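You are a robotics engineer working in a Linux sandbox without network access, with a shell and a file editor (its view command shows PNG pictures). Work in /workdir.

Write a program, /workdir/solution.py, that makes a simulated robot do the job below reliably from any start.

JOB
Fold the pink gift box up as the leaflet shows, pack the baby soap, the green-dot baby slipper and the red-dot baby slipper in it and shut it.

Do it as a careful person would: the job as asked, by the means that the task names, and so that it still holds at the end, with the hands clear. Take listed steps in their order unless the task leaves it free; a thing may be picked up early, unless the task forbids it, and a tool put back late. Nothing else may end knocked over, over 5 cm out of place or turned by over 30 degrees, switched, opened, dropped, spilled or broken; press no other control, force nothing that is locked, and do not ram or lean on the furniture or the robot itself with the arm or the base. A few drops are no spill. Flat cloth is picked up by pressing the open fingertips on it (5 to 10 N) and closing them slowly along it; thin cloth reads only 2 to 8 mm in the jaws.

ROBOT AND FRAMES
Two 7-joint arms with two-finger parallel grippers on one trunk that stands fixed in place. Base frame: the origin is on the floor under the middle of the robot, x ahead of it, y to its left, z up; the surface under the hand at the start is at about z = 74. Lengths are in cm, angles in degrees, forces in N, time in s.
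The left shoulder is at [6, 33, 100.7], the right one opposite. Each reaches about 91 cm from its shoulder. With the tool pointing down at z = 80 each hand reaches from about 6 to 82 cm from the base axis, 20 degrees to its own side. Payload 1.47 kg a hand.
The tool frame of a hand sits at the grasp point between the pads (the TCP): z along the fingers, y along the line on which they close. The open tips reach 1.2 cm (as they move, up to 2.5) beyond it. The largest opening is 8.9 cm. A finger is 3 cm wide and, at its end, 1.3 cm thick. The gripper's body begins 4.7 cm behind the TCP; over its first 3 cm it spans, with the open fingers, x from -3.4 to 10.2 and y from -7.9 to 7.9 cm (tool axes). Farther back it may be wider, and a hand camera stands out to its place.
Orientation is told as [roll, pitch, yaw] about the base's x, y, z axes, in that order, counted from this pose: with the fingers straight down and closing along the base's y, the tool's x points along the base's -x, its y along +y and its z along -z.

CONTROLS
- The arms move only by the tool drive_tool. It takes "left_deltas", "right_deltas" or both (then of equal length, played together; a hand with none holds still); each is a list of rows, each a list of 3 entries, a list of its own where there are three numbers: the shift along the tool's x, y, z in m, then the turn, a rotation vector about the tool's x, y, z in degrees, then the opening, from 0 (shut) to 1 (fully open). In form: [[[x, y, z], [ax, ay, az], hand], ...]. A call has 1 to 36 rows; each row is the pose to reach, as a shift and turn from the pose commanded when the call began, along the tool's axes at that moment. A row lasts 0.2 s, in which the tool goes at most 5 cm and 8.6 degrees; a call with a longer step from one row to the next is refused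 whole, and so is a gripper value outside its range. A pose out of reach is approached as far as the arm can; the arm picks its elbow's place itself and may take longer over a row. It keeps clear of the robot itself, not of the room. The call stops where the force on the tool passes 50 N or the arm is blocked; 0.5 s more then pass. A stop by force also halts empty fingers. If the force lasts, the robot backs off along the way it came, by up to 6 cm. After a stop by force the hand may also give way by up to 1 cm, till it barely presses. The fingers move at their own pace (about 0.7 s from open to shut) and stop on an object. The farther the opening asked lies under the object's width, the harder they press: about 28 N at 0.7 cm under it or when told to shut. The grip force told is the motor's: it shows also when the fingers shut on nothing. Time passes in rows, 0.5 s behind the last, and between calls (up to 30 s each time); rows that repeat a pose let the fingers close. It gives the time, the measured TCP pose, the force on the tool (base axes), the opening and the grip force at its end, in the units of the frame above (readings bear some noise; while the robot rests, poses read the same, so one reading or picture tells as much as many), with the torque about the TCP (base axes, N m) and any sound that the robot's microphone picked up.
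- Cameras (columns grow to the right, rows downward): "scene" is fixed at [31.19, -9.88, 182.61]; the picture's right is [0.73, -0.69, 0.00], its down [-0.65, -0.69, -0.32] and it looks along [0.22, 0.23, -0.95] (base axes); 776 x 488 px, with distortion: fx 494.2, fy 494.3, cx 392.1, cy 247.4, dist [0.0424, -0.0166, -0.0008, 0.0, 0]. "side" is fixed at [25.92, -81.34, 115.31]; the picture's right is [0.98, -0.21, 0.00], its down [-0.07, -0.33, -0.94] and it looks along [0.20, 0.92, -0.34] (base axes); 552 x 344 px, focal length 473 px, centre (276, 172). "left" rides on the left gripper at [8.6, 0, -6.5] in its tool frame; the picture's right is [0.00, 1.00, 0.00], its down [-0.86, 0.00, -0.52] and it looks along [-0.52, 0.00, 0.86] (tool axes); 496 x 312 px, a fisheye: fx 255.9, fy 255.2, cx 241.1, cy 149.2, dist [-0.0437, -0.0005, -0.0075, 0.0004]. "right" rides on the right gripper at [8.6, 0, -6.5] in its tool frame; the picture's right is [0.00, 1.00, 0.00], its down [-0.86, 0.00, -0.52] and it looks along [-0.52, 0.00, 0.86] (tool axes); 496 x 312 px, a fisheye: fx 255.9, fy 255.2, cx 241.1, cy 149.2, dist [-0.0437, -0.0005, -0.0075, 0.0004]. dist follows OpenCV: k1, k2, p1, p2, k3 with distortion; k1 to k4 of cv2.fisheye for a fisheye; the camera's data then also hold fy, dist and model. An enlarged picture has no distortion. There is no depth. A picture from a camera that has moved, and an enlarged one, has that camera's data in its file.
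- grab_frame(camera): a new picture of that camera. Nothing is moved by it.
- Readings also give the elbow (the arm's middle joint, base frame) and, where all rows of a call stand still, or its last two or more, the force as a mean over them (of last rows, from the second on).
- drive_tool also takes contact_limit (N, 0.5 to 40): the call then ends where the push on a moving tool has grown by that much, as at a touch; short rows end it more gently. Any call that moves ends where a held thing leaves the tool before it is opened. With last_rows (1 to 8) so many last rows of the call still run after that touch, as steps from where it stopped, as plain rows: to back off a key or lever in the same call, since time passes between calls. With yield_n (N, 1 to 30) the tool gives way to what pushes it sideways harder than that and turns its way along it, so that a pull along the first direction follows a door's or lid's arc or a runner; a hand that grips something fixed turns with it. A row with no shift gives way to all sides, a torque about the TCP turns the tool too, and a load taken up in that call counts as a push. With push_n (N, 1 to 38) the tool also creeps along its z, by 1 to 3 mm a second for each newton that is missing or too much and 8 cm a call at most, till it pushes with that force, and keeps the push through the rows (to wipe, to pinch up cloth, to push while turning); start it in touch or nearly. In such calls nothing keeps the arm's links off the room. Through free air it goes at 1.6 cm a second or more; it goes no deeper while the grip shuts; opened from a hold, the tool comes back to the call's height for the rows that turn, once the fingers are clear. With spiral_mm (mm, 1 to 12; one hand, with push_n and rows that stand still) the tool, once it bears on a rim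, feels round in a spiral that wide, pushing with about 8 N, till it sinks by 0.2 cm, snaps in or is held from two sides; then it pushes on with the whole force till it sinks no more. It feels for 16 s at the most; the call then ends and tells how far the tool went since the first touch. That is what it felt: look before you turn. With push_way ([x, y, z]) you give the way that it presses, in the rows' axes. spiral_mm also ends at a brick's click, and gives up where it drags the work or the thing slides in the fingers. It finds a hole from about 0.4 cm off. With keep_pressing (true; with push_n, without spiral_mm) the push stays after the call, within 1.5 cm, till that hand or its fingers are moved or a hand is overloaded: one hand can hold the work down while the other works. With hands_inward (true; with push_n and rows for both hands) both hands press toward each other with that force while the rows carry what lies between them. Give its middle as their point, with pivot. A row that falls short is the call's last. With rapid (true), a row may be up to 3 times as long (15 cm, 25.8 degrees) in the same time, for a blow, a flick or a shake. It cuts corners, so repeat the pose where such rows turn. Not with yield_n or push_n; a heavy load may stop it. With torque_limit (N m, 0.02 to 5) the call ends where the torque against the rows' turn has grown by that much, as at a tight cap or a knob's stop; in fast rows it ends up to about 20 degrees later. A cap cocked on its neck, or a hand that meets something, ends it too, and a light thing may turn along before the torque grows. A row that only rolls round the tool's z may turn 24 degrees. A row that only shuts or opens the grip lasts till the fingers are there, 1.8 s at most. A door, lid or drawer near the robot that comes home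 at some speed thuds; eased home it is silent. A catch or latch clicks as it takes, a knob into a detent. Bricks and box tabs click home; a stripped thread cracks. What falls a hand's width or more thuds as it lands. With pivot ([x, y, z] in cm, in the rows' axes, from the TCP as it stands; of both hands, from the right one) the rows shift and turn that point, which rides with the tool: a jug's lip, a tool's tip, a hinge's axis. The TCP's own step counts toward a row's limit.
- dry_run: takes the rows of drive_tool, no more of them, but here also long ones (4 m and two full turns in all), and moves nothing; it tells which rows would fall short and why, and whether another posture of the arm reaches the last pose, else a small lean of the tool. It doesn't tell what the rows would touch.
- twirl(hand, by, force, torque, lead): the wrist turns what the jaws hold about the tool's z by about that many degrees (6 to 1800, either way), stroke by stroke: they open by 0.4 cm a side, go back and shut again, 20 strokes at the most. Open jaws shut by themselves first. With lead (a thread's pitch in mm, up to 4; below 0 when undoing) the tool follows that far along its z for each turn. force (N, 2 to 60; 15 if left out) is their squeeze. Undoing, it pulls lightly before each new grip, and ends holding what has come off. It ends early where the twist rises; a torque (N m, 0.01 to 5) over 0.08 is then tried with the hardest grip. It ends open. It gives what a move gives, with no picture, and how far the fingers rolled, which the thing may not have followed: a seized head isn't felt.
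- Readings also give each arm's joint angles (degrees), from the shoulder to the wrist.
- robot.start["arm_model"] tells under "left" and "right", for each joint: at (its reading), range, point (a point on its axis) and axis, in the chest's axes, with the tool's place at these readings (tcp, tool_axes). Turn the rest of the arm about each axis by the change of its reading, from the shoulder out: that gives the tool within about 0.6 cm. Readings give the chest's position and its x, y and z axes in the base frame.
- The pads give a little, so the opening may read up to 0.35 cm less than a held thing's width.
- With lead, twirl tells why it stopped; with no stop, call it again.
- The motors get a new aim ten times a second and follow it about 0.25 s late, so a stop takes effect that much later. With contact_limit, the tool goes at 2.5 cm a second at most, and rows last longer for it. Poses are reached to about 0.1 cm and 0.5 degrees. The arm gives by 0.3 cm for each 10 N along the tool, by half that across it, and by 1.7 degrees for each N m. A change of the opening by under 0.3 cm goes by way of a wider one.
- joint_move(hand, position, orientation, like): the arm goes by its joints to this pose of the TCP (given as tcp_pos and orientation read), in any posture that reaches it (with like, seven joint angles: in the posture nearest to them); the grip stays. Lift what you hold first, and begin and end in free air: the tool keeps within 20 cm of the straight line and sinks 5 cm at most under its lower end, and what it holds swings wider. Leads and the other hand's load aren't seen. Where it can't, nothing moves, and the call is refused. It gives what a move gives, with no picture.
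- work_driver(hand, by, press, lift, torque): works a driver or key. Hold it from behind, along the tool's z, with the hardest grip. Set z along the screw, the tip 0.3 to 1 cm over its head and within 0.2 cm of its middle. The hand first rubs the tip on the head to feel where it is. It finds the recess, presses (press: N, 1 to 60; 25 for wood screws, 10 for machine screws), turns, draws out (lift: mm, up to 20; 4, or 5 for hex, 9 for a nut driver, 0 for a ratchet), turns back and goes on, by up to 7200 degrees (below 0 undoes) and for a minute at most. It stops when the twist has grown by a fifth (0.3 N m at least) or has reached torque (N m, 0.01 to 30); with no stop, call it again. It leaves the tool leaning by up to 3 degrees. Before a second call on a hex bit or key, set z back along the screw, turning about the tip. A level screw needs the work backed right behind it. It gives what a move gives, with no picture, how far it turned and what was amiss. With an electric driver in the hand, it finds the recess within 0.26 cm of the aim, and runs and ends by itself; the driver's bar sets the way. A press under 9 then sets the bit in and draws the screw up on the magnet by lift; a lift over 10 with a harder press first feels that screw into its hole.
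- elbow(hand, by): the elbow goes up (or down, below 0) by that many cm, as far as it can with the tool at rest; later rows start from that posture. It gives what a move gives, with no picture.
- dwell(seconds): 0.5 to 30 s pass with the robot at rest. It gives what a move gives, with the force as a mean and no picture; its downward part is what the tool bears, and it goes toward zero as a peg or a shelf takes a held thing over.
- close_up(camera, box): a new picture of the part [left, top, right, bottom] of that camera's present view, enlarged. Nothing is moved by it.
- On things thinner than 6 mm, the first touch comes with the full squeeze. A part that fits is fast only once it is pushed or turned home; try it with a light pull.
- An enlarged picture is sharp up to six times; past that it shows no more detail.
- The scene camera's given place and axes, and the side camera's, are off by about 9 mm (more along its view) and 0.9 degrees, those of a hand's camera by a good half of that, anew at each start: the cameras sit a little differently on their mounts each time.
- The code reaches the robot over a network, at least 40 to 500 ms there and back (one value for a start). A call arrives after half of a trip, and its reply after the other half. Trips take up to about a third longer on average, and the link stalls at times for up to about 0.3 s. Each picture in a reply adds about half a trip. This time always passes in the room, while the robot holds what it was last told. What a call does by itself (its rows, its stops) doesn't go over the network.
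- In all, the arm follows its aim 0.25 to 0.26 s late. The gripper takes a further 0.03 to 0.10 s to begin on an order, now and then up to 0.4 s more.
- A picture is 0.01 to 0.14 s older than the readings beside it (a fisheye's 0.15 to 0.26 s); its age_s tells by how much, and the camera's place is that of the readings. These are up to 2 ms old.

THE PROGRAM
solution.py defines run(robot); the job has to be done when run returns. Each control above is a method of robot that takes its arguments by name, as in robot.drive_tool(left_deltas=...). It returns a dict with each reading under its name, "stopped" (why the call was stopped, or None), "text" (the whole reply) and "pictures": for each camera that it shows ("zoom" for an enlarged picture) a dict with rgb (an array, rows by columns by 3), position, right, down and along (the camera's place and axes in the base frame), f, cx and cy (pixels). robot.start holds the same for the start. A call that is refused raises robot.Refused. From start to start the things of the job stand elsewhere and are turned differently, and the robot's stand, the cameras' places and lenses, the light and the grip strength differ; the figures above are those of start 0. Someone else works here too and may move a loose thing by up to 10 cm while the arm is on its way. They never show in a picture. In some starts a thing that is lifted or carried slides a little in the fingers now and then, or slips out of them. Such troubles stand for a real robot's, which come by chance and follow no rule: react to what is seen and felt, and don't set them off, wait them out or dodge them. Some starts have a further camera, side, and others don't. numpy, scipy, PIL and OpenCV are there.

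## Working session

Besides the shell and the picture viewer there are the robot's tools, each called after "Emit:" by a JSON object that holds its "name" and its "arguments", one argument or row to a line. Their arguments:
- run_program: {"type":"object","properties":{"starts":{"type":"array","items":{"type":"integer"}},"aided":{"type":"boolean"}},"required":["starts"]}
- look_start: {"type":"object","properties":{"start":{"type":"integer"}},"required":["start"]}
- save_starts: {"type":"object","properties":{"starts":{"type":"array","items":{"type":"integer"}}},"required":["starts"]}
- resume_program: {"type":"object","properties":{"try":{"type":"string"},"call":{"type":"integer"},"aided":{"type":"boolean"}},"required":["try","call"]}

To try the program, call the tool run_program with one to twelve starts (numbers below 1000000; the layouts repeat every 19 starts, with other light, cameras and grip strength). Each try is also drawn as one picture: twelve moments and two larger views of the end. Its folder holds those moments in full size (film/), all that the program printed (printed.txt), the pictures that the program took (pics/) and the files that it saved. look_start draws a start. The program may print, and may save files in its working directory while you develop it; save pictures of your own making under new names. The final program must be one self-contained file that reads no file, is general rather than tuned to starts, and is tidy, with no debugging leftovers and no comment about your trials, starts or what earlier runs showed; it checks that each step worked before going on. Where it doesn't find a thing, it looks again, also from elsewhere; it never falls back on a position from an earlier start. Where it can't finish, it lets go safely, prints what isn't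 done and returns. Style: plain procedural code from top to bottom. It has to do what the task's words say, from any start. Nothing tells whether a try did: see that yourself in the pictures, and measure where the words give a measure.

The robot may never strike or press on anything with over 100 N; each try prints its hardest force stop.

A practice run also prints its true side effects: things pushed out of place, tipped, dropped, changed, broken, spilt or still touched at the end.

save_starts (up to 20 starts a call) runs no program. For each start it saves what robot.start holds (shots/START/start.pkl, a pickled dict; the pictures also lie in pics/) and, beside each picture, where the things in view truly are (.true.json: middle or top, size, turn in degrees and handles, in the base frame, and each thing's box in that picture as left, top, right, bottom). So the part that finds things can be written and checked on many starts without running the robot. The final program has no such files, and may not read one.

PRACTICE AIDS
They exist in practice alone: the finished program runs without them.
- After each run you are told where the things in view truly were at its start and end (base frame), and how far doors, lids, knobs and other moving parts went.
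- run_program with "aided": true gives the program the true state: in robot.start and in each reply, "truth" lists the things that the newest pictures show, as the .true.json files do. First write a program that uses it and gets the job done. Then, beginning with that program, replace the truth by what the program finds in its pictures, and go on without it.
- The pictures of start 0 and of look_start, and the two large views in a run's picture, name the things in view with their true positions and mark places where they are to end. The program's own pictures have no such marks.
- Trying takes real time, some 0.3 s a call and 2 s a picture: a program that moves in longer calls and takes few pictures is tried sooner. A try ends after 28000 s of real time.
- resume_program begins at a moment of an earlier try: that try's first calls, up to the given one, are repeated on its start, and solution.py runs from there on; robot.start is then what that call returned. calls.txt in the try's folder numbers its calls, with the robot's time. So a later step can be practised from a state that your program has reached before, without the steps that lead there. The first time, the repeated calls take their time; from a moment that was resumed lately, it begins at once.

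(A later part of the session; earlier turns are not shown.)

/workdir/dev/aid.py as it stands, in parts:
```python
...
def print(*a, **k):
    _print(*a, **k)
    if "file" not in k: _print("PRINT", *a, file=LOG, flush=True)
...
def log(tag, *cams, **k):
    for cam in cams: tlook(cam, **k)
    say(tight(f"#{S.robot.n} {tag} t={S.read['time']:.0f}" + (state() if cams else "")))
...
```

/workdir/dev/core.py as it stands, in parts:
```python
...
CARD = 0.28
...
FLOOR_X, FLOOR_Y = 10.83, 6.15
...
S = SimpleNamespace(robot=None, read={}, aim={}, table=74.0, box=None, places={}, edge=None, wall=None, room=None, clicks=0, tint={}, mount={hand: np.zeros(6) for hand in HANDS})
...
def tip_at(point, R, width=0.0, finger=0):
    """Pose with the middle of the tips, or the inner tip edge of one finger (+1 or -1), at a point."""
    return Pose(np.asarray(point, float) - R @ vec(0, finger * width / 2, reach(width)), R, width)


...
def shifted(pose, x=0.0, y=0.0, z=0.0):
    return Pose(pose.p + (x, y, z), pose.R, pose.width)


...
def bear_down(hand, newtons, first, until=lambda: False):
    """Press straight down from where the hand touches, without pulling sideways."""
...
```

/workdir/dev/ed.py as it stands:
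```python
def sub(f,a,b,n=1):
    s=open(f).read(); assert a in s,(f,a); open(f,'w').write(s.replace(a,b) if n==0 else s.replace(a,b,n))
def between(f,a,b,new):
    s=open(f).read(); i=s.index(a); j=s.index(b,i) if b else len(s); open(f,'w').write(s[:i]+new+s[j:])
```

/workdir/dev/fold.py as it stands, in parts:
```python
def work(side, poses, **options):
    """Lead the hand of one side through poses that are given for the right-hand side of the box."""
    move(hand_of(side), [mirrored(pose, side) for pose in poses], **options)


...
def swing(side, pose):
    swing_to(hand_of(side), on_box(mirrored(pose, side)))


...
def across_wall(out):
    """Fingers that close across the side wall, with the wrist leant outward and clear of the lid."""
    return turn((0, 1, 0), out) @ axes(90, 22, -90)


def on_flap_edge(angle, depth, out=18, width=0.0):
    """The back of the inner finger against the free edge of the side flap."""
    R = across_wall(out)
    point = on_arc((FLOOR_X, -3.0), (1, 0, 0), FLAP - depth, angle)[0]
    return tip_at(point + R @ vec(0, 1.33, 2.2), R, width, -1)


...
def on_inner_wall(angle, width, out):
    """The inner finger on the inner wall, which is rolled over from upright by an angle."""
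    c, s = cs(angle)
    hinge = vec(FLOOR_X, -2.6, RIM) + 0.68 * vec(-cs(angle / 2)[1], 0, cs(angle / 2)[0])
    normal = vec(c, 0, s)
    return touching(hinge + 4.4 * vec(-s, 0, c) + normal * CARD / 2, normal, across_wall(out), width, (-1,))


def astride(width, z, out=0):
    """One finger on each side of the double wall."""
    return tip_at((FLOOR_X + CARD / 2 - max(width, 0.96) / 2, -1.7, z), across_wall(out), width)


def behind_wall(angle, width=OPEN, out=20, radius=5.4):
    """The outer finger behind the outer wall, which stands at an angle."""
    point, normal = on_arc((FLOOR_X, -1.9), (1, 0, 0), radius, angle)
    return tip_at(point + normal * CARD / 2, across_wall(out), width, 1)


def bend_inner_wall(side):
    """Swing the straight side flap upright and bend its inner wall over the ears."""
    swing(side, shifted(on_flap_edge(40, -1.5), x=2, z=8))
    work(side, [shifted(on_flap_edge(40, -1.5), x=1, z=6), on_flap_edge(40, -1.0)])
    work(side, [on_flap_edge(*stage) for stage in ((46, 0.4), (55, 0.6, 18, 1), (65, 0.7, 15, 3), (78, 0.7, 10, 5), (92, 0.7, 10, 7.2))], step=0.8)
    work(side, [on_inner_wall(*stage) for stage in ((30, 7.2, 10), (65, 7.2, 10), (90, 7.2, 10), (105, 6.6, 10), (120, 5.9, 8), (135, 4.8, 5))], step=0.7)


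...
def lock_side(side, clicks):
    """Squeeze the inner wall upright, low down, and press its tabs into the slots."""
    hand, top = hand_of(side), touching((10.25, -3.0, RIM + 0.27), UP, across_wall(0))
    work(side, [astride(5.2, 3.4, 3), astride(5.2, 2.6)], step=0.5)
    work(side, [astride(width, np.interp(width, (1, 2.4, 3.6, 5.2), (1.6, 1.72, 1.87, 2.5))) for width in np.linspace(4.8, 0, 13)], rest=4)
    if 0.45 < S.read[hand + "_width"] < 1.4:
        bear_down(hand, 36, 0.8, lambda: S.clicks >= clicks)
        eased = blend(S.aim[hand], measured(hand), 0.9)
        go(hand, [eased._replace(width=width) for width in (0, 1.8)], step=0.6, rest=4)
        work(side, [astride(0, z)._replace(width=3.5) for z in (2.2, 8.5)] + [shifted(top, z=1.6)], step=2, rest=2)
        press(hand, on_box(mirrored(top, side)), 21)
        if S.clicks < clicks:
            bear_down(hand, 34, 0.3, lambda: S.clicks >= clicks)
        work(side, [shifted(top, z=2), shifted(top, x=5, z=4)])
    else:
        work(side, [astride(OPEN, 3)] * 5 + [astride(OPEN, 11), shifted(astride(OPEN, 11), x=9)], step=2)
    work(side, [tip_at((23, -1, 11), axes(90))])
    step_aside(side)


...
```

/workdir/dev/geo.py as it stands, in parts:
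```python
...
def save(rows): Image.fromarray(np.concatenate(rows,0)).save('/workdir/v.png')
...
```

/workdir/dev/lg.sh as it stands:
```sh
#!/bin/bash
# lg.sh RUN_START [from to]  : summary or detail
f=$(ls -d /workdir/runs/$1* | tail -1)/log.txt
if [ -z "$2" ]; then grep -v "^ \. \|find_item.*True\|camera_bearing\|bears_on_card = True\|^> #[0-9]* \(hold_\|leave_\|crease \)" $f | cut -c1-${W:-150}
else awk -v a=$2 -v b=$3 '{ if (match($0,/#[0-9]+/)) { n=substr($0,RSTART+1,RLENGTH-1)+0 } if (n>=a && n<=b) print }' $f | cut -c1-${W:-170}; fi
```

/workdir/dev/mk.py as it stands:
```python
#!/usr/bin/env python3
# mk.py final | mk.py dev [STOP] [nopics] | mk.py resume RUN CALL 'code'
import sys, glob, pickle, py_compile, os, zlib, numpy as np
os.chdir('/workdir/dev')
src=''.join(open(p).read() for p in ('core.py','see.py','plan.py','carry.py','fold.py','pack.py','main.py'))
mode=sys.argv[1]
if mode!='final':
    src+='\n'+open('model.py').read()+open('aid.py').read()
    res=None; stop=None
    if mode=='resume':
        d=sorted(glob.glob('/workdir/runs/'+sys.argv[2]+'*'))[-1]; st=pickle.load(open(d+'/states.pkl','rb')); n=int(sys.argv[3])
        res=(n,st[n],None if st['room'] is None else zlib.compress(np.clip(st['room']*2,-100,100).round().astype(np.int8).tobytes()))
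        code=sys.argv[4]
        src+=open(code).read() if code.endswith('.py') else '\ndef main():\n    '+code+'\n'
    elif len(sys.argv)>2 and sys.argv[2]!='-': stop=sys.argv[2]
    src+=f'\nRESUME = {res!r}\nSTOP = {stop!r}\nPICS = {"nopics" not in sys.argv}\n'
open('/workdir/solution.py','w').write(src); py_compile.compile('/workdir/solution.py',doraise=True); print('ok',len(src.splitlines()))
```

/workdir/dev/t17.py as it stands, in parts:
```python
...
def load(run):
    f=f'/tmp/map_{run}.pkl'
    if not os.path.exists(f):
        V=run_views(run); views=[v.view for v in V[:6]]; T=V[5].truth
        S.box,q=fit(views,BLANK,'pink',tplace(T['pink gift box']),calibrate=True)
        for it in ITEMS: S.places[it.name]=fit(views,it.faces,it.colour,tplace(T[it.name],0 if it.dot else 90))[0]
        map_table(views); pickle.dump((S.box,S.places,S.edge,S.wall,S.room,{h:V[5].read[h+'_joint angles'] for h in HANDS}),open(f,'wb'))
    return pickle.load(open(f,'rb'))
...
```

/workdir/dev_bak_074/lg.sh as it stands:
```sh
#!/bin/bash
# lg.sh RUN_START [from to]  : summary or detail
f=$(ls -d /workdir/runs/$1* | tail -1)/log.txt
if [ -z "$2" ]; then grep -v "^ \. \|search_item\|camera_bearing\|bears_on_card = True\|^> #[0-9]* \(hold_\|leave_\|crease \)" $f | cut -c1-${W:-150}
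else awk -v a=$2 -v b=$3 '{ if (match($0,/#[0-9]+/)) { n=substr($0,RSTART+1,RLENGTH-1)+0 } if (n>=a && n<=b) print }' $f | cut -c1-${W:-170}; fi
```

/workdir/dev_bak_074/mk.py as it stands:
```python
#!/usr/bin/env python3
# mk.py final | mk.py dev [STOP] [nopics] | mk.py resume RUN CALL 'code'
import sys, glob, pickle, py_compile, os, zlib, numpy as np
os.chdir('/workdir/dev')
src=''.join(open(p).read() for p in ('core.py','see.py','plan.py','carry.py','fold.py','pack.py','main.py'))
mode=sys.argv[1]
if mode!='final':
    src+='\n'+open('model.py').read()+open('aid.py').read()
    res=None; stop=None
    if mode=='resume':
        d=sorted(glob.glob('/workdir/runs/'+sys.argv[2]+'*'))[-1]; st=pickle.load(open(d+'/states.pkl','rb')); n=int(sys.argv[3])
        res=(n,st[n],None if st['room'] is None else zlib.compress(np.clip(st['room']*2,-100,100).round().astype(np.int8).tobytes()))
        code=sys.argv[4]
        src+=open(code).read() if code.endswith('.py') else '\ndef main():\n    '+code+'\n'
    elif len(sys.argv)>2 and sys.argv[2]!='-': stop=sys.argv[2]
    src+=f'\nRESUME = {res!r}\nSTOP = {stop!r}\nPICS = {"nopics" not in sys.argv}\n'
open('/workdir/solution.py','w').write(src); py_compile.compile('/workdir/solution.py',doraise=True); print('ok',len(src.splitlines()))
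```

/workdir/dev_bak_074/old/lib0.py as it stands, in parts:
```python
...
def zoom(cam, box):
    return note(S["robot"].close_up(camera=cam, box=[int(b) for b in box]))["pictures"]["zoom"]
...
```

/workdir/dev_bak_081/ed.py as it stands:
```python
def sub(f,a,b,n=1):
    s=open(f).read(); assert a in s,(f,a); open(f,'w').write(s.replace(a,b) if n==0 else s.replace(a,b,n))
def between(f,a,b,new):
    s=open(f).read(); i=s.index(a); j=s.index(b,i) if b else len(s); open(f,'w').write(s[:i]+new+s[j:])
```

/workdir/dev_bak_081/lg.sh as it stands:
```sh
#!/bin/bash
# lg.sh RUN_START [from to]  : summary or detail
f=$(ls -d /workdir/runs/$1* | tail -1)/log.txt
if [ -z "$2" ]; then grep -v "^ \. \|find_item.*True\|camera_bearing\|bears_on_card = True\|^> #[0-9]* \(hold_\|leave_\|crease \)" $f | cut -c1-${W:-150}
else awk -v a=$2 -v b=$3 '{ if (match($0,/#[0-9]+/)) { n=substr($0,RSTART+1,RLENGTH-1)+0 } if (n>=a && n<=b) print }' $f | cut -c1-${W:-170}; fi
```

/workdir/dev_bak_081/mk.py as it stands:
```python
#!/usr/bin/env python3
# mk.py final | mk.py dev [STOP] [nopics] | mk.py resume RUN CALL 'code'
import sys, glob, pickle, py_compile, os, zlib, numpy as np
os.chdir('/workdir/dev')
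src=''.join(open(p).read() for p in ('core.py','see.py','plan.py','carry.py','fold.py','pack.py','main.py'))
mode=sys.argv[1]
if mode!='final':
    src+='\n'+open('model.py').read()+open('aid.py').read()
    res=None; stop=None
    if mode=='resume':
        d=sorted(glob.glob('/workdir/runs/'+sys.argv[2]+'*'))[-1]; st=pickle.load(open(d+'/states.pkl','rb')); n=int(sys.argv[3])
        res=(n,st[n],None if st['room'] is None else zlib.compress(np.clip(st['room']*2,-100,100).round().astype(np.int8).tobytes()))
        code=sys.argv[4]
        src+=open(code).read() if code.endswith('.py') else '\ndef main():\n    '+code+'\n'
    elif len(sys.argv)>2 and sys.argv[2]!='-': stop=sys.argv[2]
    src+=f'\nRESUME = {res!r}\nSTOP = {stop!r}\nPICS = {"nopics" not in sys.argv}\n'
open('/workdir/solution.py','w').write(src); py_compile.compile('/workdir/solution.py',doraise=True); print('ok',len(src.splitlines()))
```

View /workdir/v.png

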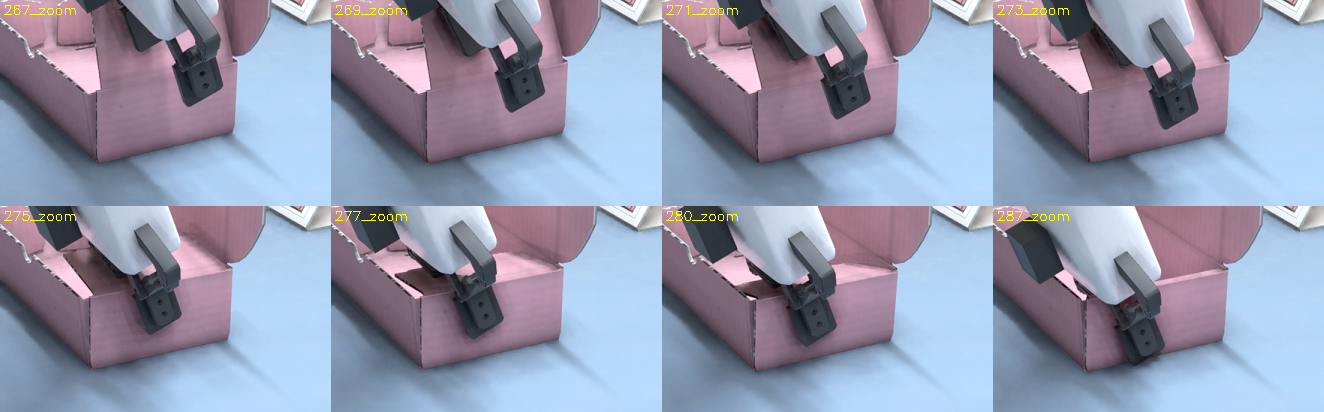

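```bash
cd /workdir/runs/085_start159/pics; python3 -c "
from PIL import Image
import glob
f=sorted(glob.glob('*zoom.png'))
im=[Image.open(x) for x in (f[0],f[2],f[3],f[4])]
w,h=im[0].size; print(w,h)
o=Image.new('RGB',(2*w,2*h))
for i,x in enumerate(im): o.paste(x,((i%2)*w,(i//2)*h))
o.save('/workdir/v.png')"
```

```text
552 344
```

View /workdir/v.png

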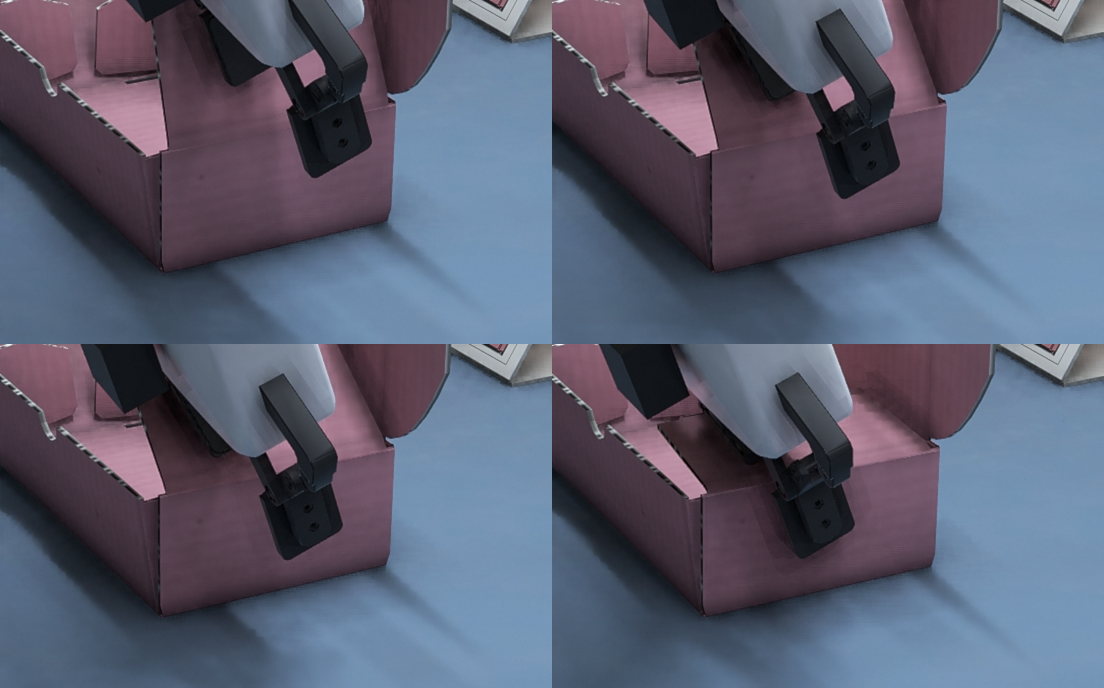

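```bash
cd /workdir/dev; cat > x2.py <<'E'
def backed(width, z, out):
    return tip_at((FLOOR_X + CARD / 2, -1.7, z), across_wall(out), width, 1)
def main():
    side=1; hand='right'; clicks=S.clicks+2
    L=lambda t:log(t,'side',P=(11,0,5),half=8)
    swing(side, shifted(on_flap_edge(40, -1.5), x=2, z=8))
    work(side, [shifted(on_flap_edge(40, -1.5), x=1, z=6), on_flap_edge(40, -1.0)])
    work(side, [on_flap_edge(*stage) for stage in ((46, 0.4), (55, 0.6, 18, 1), (65, 0.7, 15, 3), (78, 0.7, 10, 5), (92, 0.7, 10, 7.2))], step=0.8)
    work(side, [on_inner_wall(*stage) for stage in ((30, 7.2, 10), (65, 7.2, 14), (88, 7.2, 18),(90,6.4,20),(90,5.6,20))], step=0.7); L('90')
    work(side, [backed(w, 7.05-0.34*w, 20) for w in (5.2,4.8,4.4,4.0,3.6,3.2)], step=0.7); L('slid')
    work(side, [backed(3.2, 5.1, 18)], step=0.4); L('pressed')
    work(side, [backed(*s) for s in ((3.6,4.6,14),(4.0,4.1,10),(4.4,3.6,6),(4.8,3.1,3),(5.2,2.6,0))], step=0.5); L('astride')
    work(side, [astride(width, np.interp(width, (1, 2.4, 3.6, 5.2), (1.6, 1.72, 1.87, 2.5))) for width in np.linspace(4.8, 0, 13)], rest=4); L('squeezed')
    bear_down(hand, 36, 0.8, lambda: S.clicks >= clicks); L('pushed')
E
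python3 mk.py resume 082_start159 220 x2.py
```

```text
ok 1464
```

Emit:
{"name": "resume_program", "arguments": {
  "try": "082_start159",
  "call": 220,
  "aided": true
}}

```text
start 159: the program ran to its end; ended at 506 s after 16 calls; force stops 0; side effects: gift lid is still touched; gift left dust is still touched; gift right side is still touched; gift right inner is still touched; picture: runs/086_start159/film.png
truly, at the start (base frame, cm): pink gift box middle [40.3, -2.9, 74.1], turned -80.0 degrees; baby soap middle [54.3, 24.0, 75.2], turned -176.0 degrees; pink gift box inside top [40.7, -2.9, 74.3], turned -80.0 degrees; green-dot baby slipper middle [43.7, 37.6, 75.6], turned 172.0 degrees; red-dot baby slipper middle [26.2, -25.0, 75.6], turned 19.0 degrees; pink gift box right outer wall middle [42.7, -16.6, 74.1], turned to 0.0 degrees (shut 90.0, open 0.0); pink gift box right wall top middle [43.3, -20.0, 74.1], turned to 0.0 degrees (shut 90.0, open 0.0); pink gift box right back ear middle [51.5, -14.4, 74.1], turned to 0.0 degrees (shut 90.0, open 0.0); pink gift box left back ear middle [46.9, 11.7, 74.1], turned to 0.0 degrees (shut 90.0, open 0.0); pink gift box left inner wall middle [36.7, 17.4, 74.1], turned to 0.0 degrees (shut 90.0, open 0.0); pink gift box right inner wall middle [43.9, -23.2, 74.1], turned to 0.0 degrees (shut 90.0, open 0.0); pink gift box left lid wing middle [56.3, 12.0, 74.1], turned to 0.0 degrees (shut 90.0, open 0.0); pink gift box right front ear middle [33.7, -17.6, 74.1], turned to -0.0 degrees (shut 90.0, open 0.0); pink gift box left wall top middle [37.3, 14.1, 74.1], turned to 0.0 degrees (shut 90.0, open 0.0); pink gift box back wall middle [49.4, -1.3, 74.1], turned to -0.0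 degrees (shut 90.0, open 0.0); pink gift box left outer wall middle [37.8, 10.7, 74.1], turned to 0.0 degrees (shut 90.0, open 0.0)
truly, at the end (base frame, cm): pink gift box middle [46.7, 5.1, 74.1], turned -90.0 degrees; pink gift box inside top [47.1, 5.1, 74.3], turned -90.0 degrees; green-dot baby slipper middle [43.8, 39.0, 75.6], turned -91.0 degrees; red-dot baby slipper middle [26.2, -25.0, 75.6], turned 19.0 degrees; pink gift box right front ear middle [43.1, -5.5, 77.3], turned to 89.6 degrees (shut 90.0, open 0.0); pink gift box right inner wall middle [46.7, -5.1, 77.4], turned to 99.7 degrees (shut 90.0, open 0.0); pink gift box right outer wall middle [46.7, -5.8, 77.2], turned to 90.0 degrees (shut 90.0, open 0.0); pink gift box right wall top middle [46.7, -5.4, 80.3], turned to 80.7 degrees (shut 90.0, open 0.0); pink gift box left lid wing middle [53.0, 17.0, 86.3], turned to -0.4 degrees (shut 90.0, open 0.0); pink gift box right back ear middle [50.3, -5.4, 77.2], turned to 89.6 degrees (shut 90.0, open 0.0); pink gift box lid middle [53.1, 5.1, 86.2], turned to 4.0 degrees (shut 90.0, open 0.0); pink gift box tuck flap middle [53.0, 5.1, 94.9], turned to -0.0 degrees (shut 90.0, open 0.0); pink gift box front wall middle [40.3, 5.0, 77.2], turned to 85.7 degrees (shut 90.0, open 0.0); pink gift box right lid wing middle [53.1, -6.9, 86.4], turned to 0.6 degrees (shut 90.0, open 0.0); pink gift box left back ear middle [50.2, 15.9, 77.2], turned to 83.4 degrees (shut 90.0, open 0.0); pink gift box left inner wall middle [46.6, 22.4, 81.4], turned to 1.3 degrees (shut 90.0, open 0.0)
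truly, parts that move: pink gift box right outer wall turns from 90 (shut) to 0 (open) degrees: 0 at the start, 0 to 90.4 on the way, 90 at the end; pink gift box right wall top turns from 90 (shut) to 0 (open) degrees: 0 at the start, 0 to 98.1 on the way, 80.7 at the end; pink gift box right back ear turns from 90 (shut) to 0 (open) degrees: 0 at the start, 0 to 90 on the way, 89.6 at the end; pink gift box left back ear turns from 90 (shut) to 0 (open) degrees: 0 at the start, 0 to 84.4 on the way, 83.4 at the end; pink gift box left inner wall turns from 90 (shut) to 0 (open) degrees: 0 at the start, 0 to 1.4 on the way, 1.3 at the end; pink gift box right inner wall turns from 90 (shut) to 0 (open) degrees: 0 at the start, 0 to 109.4 on the way, 99.7 at the end; pink gift box left lid wing turns from 90 (shut) to 0 (open) degrees: 0 at the start, -0.4 to 0.2 on the way, -0.4 at the end; pink gift box right front ear turns from 90 (shut) to 0 (open) degrees: -0 at the start, -0 to 90.3 on the way, 89.6 at the end
```

```bash
cd /workdir/dev; cat ../runs/086*/log.txt | sed 's/Lbear.*lid=. //' | cut -c1-200
```

```text
 . #221 joint t=485 R[24.31 -2.21 14.91] F[1.3 -0.8 0.4] w0.01 j[21 -23 -4 159 25 19 0]
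 . #222 drive t=486 R[21.93 -2.19 6.51] F[0. 0.3 0.3] w0.01 j[54 -3 -24 155 73 2 -39]
 . #223 drive t=490 R[14.98 -2.18 9.26] F[1.1 -0.5 0.5] w7.16 j[16 -3 13 153 -16 6 48]
 . #224 drive t=493 R[8.88 -1.37 6.33] F[1.5 -0.5 3.2] w5.59 j[15 9 15 148 -28 -7 61]
#226 90 t=493 box[-0.2 -0.3 0.1] 0/0 back=88 front=83 Rbear=90 Rfear=90 Rinner=24 Router=90 Rtop=63
 . #227 drive t=496 R[9.48 -1.72 6.57] F[-0.2 0.1 2.5] w3.24 j[ 8 8 21 150 -28 -7 61]
#228 slid t=496 box[-0.2 -0.3 0.1] 0/0 back=88 front=83 Rbear=90 Rfear=90 Rinner=20 Router=90 Rtop=69
 . #229 drive t=497 R[9.42 -1.71 5.78] F[-0.6 0.6 3. ] w3.21 j[24 8 6 149 -29 -6 63]
#230 pressed t=497 box[-0.2 -0.3 0.1] 0/0 back=88 front=84 Rbear=90 Rfear=90 Rinner=23 Router=90 Rtop=82
 . #231 drive t=500 R[8.37 -1.73 2.62] F[-1.1 -0.4 1.6] w5.15 j[57 16 -19 137 -40 13 77]
#232 astride t=500 box[-0.2 -0.4 0.1] 0/0 back=87 front=86 Rbear=90 Rfear=90 Rinner=37 Router=90 Rtop=98
 . #233 drive t=504 R[10.49 -1.69 1.88] F[0.6 -1.5 6.7] w0.91 j[59 15 -23 140 -40 11 76]
#234 squeezed t=504 box[-0. -0.3 0.1] 0/0 back=87 front=86 Rbear=90 Rfear=90 Rinner=109 Router=90 Rtop=71
 . #235 drive t=506 R[10.48 -1.65 1.73] F[4.6 -6.5 21.2] w0.96 j[60 16 -25 140 -42 10 78]
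  !! #235 heard click, click
#236 pushed t=506 box[-0.1 -0.3 0.1] 0/0 back=87 front=86 Rbear=90 Rfear=90 Rinner=100 Router=90 Rtop=81
```

```bash
cd /workdir/dev; python3 - <<'E'
from ed import *
sub('fold.py','''    """Swing the straight side flap upright and bend its inner wall over the ears."""''','''    """Swing the straight side flap upright and bend its inner wall over the ears. A push close to the rim makes the rim's outer crease give."""''')
sub('fold.py','''((30, 7.2, 10), (65, 7.2, 10), (90, 7.2, 10), (105, 6.6, 10), (120, 5.9, 8), (135, 4.8, 5))], step=0.7)
''','''((30, 7.2, 10), (65, 7.2, 14), (88, 7.2, 18), (90, 6.4, 20), (90, 5.6, 20))], step=0.7)
    work(side, [behind_wall(90, width, 20, 6.9 - 0.34 * width) for width in np.linspace(5.2, 3.2, 6)], step=0.7)
    work(side, [behind_wall(90, 3.2, 18, 4.95)], step=0.4)
    work(side, [behind_wall(90, *stage) for stage in ((3.6, 14, 4.45), (4.0, 10, 3.95), (4.4, 6, 3.45), (4.8, 3, 2.95))], step=0.5)
''')
sub('fold.py','''    work(side, [astride(5.2, 3.4, 3), astride(5.2, 2.6)], step=0.5)
''','''    work(side, [astride(5.2, 2.6)], step=0.5)
''')
sub('fold.py','''def astride(width, z, out=0):''','''def astride(width, z):''')
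sub('fold.py','''-1.7, z), across_wall(out), width)''','''-1.7, z), across_wall(0), width)''')
E
grep -n "astride(" fold.py | cut -c1-160; cat carry.py; ./lg.sh 082_start144 | tail -50
```

```text
271:def astride(width, z):
310:    work(side, [astride(5.2, 2.6)], step=0.5)
311:    work(side, [astride(width, np.interp(width, (1, 2.4, 3.6, 5.2), (1.6, 1.72, 1.87, 2.5))) for width in np.linspace(4.8, 0, 13)], rest=4)
316:        work(side, [astride(0, z)._replace(width=3.5) for z in (2.2, 8.5)] + [shifted(top, z=1.6)], step=2, rest=2)
322:        work(side, [astride(OPEN, 3)] * 5 + [astride(OPEN, 11), shifted(astride(OPEN, 11), x=9)], step=2)


def nearest_hand(place):
    return min(HANDS, key=lambda hand: np.hypot(*np.subtract(place[:2], SHOULDERS[hand])))


def around(place, height, camera, opening):
    """Fingers on both sides of an item whose underside is at a height. The wrist leans off the wall, and toward easy reach."""
    x, y = np.subtract(place[:2], SHOULDERS[nearest_hand(place)])
    roll = np.clip(2.3 * (place[1] + WRIST_ROOM - S.wall), 0, 12) * cs(camera)[0]
    R = turn((y, -x, 0), np.interp(np.hypot(x, y), (18, 25, 63, 69), (-12, 0, 0, 12))) @ turn((*cs(camera), 0), roll) @ axes(camera, 8, camera)
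    return tip_at((place[0], place[1], S.table + height + 1.1), R, 5.0)._replace(width=opening)


def holds_item(hand):
    return S.aim[hand].width == GRIP and S.read[hand + "_width"] > GRIP + 0.8


def camera_bearing(hand, place):
    """Of the two ways to grip an item across, the one that suits the wrist and keeps the camera off the wall."""
    def cost(camera):
        room = S.room.flat[away_from(place[:2] + 11 * vec(*cs(camera))).argmin()]
        twist, swing = (abs(wrapped(camera - bearing)) for bearing in (outward(hand, place), bearing_of(S.aim[hand].R[:, 0])))
        return max(twist - 125, 0) ** 2 / 200 + np.clip(6 - room, 0, 8) / 2 + swing / 500

    return min((place[2] + 90, place[2] - 90), key=cost)


def pick(hand, item, height):
    """Come down on an item, looking at it twice on the way, and lift it."""
    place = S.places[item.name]
    swing_to(hand, around(place, 13, camera_bearing(hand, place), OPEN))
    if not find_item([look(hand)], item):
        raise Trouble(f"the {item.name} is not where it was")
    place = S.places[item.name]
    camera = camera_bearing(hand, place)
    swing_to(hand, around(place, 13, camera, OPEN))
    go(hand, [around(place, 4.5, camera, OPEN)])
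    place, match = fit([look(hand)], item.faces, item.colour, place, CLOSE_SPANS)
    if match < 0.5:
        raise Trouble(f"the {item.name} is not under the hand")
    camera += wrapped(2 * (place[2] + 90 - camera)) / 2
    go(hand, [around(place, 3.5, camera, 7.4)], rest=1)
    go(hand, [around(place, 0, camera, 7.4)], contact_limit=6)
    go(hand, [around(place, 0, camera, opening) for opening in (6, 5.3, 4.6, GRIP)], rest=3)
    go(hand, [around(place, z, camera, GRIP) for z in (1, height)], step=2)
    if not holds_item(hand):
        raise Trouble(f"the {item.name} is not between the fingers")


def release(hand, height):
    rise(hand, height, min(S.read[hand + "_width"] + 1.0, OPEN))


def set_down(hand, item, place, height):
    """Carry an item at a height to a place on the table and let go of it there."""
    camera = camera_bearing(hand, place)
    glide(hand, around(place, height, camera, GRIP))
    drive({hand: [around(place, 0, camera, GRIP)]}, contact_limit=4)
    release(hand, 12)
    S.places[item.name] = place


def park(item, needed):
    """Move an item out of the way."""
    hand = nearest_hand(S.places[item.name])
    place = plan_parking(item, hand, needed)
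    pick(hand, item, 4.5)
    set_down(hand, item, place, 4.5)


def blank_is_there(hands):
    """Look again from close by, and note where exactly the blank lies."""
    place, match = fit([look(hand) for hand in hands], BLANK, "pink", S.box)
    x, y, heading = in_box(place)
    S.box = place
    return match > 0.55 and np.hypot(x, y) < 1.5 and abs(heading) < 5


def slide_blank(way):
    """Press the blank with both hands and slide it along a way, as far as they can go."""
    way, anchors = plan_stroke(way)
    middle = (way[0, 2] + way[-1, 2]) / 2
    ways = {}
    for hand, anchor, camera in zip(HANDS, anchors, (65, -65)):
        ways[hand] = [touching(placed(anchor, place), UP, axes(camera + place[2] - middle, 8, camera + place[2] - middle)) for place in way]
        swing_to(hand, shifted(ways[hand][0], z=14))
    drive({hand: [shifted(ways[hand][0], z=8)] for hand in HANDS})
    if not blank_is_there(HANDS):
        return
    drive({hand: [shifted(ways[hand][0], z=z) for z in (1, 0.1)] for hand in HANDS}, step=1.5)
    stopped = drive({hand: ways[hand][:1] * 6 + ways[hand] for hand in HANDS}, step=0.7, swing=2.5, push_n=11)
    drive({hand: [shifted(S.aim[hand], z=z) for z in (1, 10)] for hand in HANDS})
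    if stopped:
        raise Trouble(f"the blank could not be slid: {stopped}")


def lay_out(station):
    """Clear the items from where the box is worked on, and slide the blank to where it can be folded."""
    for _ in range(16):
        outset = plan_outset(station)
        x, y, heading = in_box(outset)
        ready = abs(x) < 4 and -3 < y < 1.5 and abs(heading) < 7 and S.box[0] < 49.8 and not -1.6 < overhang() < 2.2
        way = np.array([S.box]) if ready else plan_way(outset)
        swept = np.any([footprint(BLANK, place) for place in way], axis=0)
        needed = gaps(swept & ~grown(footprint(BLANK, S.box), 0.5) | footprint(HAND_ROOM, station))
        in_the_way = [item for item in ITEMS if needed[item_cells([item])].min() < 0.4]
        if ready and not in_the_way:
            return
        try:
            for item in in_the_way:
                park(item, swept | footprint(HAND_ROOM, station))
            if not in_the_way:
                slide_blank(np.r_[way, way[-1:] + np.clip(0.3 * (way[-1] - way[0]), (-1.8, -1.8, -4), (1, 1.8, 4))])
        except Trouble as trouble:
            print(f"Trying again, as {trouble}.")
            let_go()
        survey()
    raise Trouble("the blank could not be laid out for folding")


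def let_go():
    """Lower whatever item is held till it rests, open the fingers and draw the hands up."""
    for hand in HANDS:
        if holds_item(hand):
            drive({hand: [shifted(S.aim[hand], z=S.table + 3.4 - S.aim[hand].p[2])]}, contact_limit=4)
        release(hand, 15)
 #352 fit cream = (40.65 -25.17 -82.37) 1.00
  !! #354 stopped stopped in row 1 (right hand): the force on the tool changed by as much as was asked; the commanded pose now lies on the row's line,
PRINT Trying again, as the right hand was stopped: stopped in row 1 (right hand): the force on the tool changed by as much as was asked; the commanded
> #357 look_into_box 1
 #364 fit pink = (47.18 9.89 -91.50) 0.69
 #364 colour_share cream = 0.03
 #364 fit cream = (48.19 15.07 -91.72) 0.73
 #364 find_item red-d = False
 #364 lies_in_box red-d = False
 #372 fit cream = (40.59 -25.00 -80.58) 0.89
> #380 pick right red-d 9
 #383 fit cream = (40.57 -25.15 -83.29) 0.90
 #387 fit cream = (40.67 -25.20 -82.41) 1.00
  !! #389 stopped stopped in row 1 (right hand): the force on the tool changed by as much as was asked; the commanded pose now lies on the row's line,
PRINT Trying again, as the right hand was stopped: stopped in row 1 (right hand): the force on the tool changed by as much as was asked; the commanded
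> #392 look_into_box 1
 #399 fit pink = (47.15 9.91 -91.33) 0.69
 #399 colour_share cream = 0.03
 #399 fit cream = (48.22 15.08 -91.96) 0.73
 #399 find_item red-d = False
 #399 lies_in_box red-d = False
 #407 fit cream = (40.61 -25.04 -80.60) 0.92
> #415 pick right red-d 9
 #418 fit cream = (40.58 -25.13 -82.89) 0.94
 #422 fit cream = (40.66 -25.20 -82.12) 1.00
> #428 put_in 1 red-d
 #432 fit cream = (44.76 4.42 -92.15 8.25) 0.76
 #432 fit cream = (44.91 4.41 87.00 7.82) 0.97
 #432 fit pink = (47.29 9.97 -91.48) 0.70
> #435 look_into_box 1
 #442 fit pink = (47.58 9.76 -90.28) 0.69
 #442 colour_share cream = 0.72
 #442 lies_in_box red-d = True
#443 pack t=907 box[0.2 -0.3 0.1] 1/0 back=89 front=85 Lbear=90 Lfear=90 Linner=89 Louter=90 Ltop=91 Rbear=90 Rfear=90 Rinner=96 Router=90 Rtop=83
> #446 fold_tuck
 #449 bears_on_card right = True
#454 fold_tuck t=937 box[0.1 -0.3 0.1] -1/0 back=89 front=85 Lbear=90 Lfear=90 Linner=89 Louter=90 Ltop=91 Rbear=90 Rfear=90 Rinner=96 Router=90 Rtop=
> #454 fold_wing 1 141
 #457 bears_on_card right = True
#462 fold_wing t=957 box[0.1 -0.2 0.1] 0/0 back=89 front=85 Lbear=90 Lfear=90 Linner=89 Louter=90 Ltop=91 Rbear=90 Rfear=90 Rinner=96 Rwing=81 Router=
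> #469 fold_wing -1 152
 #472 bears_on_card left = True
#477 fold_wing t=991 box[0.1 0.1 0.2] 0/0 back=91 front=90 Lbear=90 Lfear=90 Linner=89 Lwing=84 Louter=90 Ltop=90 Rbear=90 Rfear=90 Rinner=96 Rwing=81
> #481 look_into_box 1
 #488 fit pink = (48.30 10.89 -89.84) 0.64
> #488 lower_lid
#501 lower_lid t=1047 box[0.2 0.3 0.1] -0/0 back=91 front=89 Lbear=90 Lfear=90 Linner=89 Lwing=89 Louter=90 Ltop=90 lid=91 Rbear=90 Rfear=90 Rinner=86
 #503 fit pink = (48.19 10.70 -89.59) 0.97
 #503 lid_is_down = True
PRINT The box is folded, packed and shut.
```

```bash
cd /workdir/dev; W=330 ./lg.sh 082_start144 350 356; W=200 ./lg.sh 082_start144 386 390;  W=200 ./lg.sh 082_start144 421 427; grep -h "stopped stopped" ../runs/08[2]*/log.txt ../runs/079*/log.txt | cut -c1-130 | sed 's/#[0-9]*//' | sort | uniq -c | sort -rn | head
```

```text
 . #350 drive t=744 R[35.26 -5.89 6.81] F[-0.2 -0.2 -0.8] w8.91 j[15 -1 -2 144 1 46 4]
 #352 fit cream = (40.65 -25.17 -82.37) 1.00
 . #353 drive t=746 R[35.25 -5.87 5.18] F[0.4 -0.1 -0.1] w7.4 j[15 1 -2 144 1 44 4]
 . #354 drive t=748 R[35.32 -5.87 2.51] F[-1.1 -0.2 2.2] w7.4 j[14 5 -2 145 1 38 4]
  !! #354 stopped stopped in row 1 (right hand): the force on the tool changed by as much as was asked; the commanded pose now lies on the row's line, as far along as the tool got
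PRINT Trying again, as the right hand was stopped: stopped in row 1 (right hand): the force on the tool changed by as much as was asked; the commanded pose now lies on the row's line, as far along as the tool got.
 . #355 drive t=750 R[35.22 -6.02 11.27] F[0.1 -0.7 -0.3] w7.4 j[14 -8 -2 141 0 54 4]
 . #356 drive t=755 R[28.78 -4.11 15.1 ] F[0.1 0.1 0.3] w8.87 j[27 -12 -2 141 -11 49 -97]
 #387 fit cream = (40.67 -25.20 -82.41) 1.00
 . #388 drive t=810 R[35.27 -5.5 5.15] F[0.4 -0.2 0.5] w7.38 j[12 1 1 144 1 43 4]
 . #389 drive t=812 R[35.17 -5.45 2.29] F[-0.2 -0.6 2.3] w7.38 j[12 6 1 145 1 38 4]
  !! #389 stopped stopped in row 1 (right hand): the force on the tool changed by as much as was asked; the commanded pose now lies on the row's line, as far along as the tool got
PRINT Trying again, as the right hand was stopped: stopped in row 1 (right hand): the force on the tool changed by as much as was asked; the commanded pose now lies on the row's line, as far along as 
 . #390 drive t=814 R[35.37 -5.49 11.33] F[-0.7 0.8 0.1] w7.38 j[11 -7 1 141 1 54 4]
 #422 fit cream = (40.66 -25.20 -82.12) 1.00
 . #423 drive t=872 R[35.1 -5.68 5.17] F[-0.5 0.1 -0.4] w7.36 j[14 1 -2 144 1 43 4]
 . #424 drive t=874 R[35.01 -5.68 1.76] F[-0.5 -0.1 0.1] w7.36 j[14 6 -2 145 1 37 4]
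 . #425 drive t=877 R[35.07 -5.77 1.21] F[-0.3 -0. 0.1] w4.77 j[14 6 -2 145 1 37 4]
 . #426 drive t=879 R[35.24 -5.7 10.07] F[-0.6 0.2 -1. ] w4.77 j[14 -6 -2 141 0 54 4]
 . #427 drive t=883 R[28.97 -4.03 10.04] F[0.2 0.2 -1.1] w4.77 j[24 -7 0 144 -12 42 -95]
     11   !!  stopped stopped in row 3 (left hand): the held thing left the tool; the commanded pose is now the measured one
      7   !!  stopped stopped in row 15 (left hand): the force on the tool changed by as much as was asked; the commanded pose now lie
      6   !!  stopped stopped in row 2 (left hand): the force on the tool changed by as much as was asked; the commanded pose now lies 
      4   !!  stopped stopped in row 7 (right hand): the held thing left the tool; the commanded pose is now the measured one
      4   !!  stopped stopped in row 1 (right hand): the force on the tool changed by as much as was asked; the commanded pose now lie
      3   !!  stopped stopped in row 2 (right hand): the force on the tool changed by as much as was asked; the commanded pose now lies
      3   !!  stopped stopped in row 12 (right hand): the force on the tool changed by as much as was asked; the commanded pose now li
      1   !!  stopped stopped in row 5 (left hand): the held thing left the tool; the commanded pose is now the measured one
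      1   !!  stopped stopped in row 3 (right hand): the held thing left the tool; the commanded pose is now the measured one
      1   !!  stopped stopped in row 2 (right hand): the held thing left the tool; the commanded pose is now the measured one
```

```bash
cd /workdir/dev; python3 - <<'E'
import pickle,numpy as np
from PIL import Image
V=pickle.load(open('/workdir/runs/082_start144/views.pkl','rb'))
ims=[]
for v in V:
    if 346<=v[0]<=353: ims.append(Image.fromarray(v[2]['rgb'])); print(v[0],v[1],v[3]['right_tcp_pos'],v[3]['right_orientation'],{k:(t.get('centre'),t.get('size'),t.get('yaw')) for k,t in v[4].items() if 'red' in k or 'leaf' in k})
import glob
f=sorted(glob.glob('/workdir/runs/082_start144/film/*')); print(len(f),f[:30])
o=Image.new('RGB',(992,312*((len(ims)+1)//2)))
for i,x in enumerate(ims): o.paste(x,((i%2)*496,(i//2)*312))
o.save('/workdir/v.png')
E
```

```text
348 right [40.94, -24.93, 90.32] [0.0, -8.0, -171.0] {'red-dot baby slipper': ([40.5, -25.1, 75.6], [5.2, 11.3, 3.2], -81.0), 'gift box leaflet': ([85.4, 31.7, 87.3], [42.0, 19.3, 26.5], -87.0)}
352 right [40.85, -25.22, 82.05] [0.0, -8.2, -172.4] {'red-dot baby slipper': ([40.5, -25.1, 75.6], [5.2, 11.3, 3.2], -81.0), 'gift box leaflet': ([85.4, 31.7, 87.3], [42.0, 19.3, 26.5], -87.0)}
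12 ['/workdir/runs/082_start144/film/00_0s.png', '/workdir/runs/082_start144/film/01_47s.png', '/workdir/runs/082_start144/film/02_85s.png', '/workdir/runs/082_start144/film/03_120s.png', '/workdir/runs/082_start144/film/04_169s.png', '/workdir/runs/082_start144/film/05_243s.png', '/workdir/runs/082_start144/film/06_345s.png', '/workdir/runs/082_start144/film/07_484s.png', '/workdir/runs/082_start144/film/08_665s.png', '/workdir/runs/082_start144/film/09_782s.png', '/workdir/runs/082_start144/film/10_920s.png', '/workdir/runs/082_start144/film/11_1049s.png']
```

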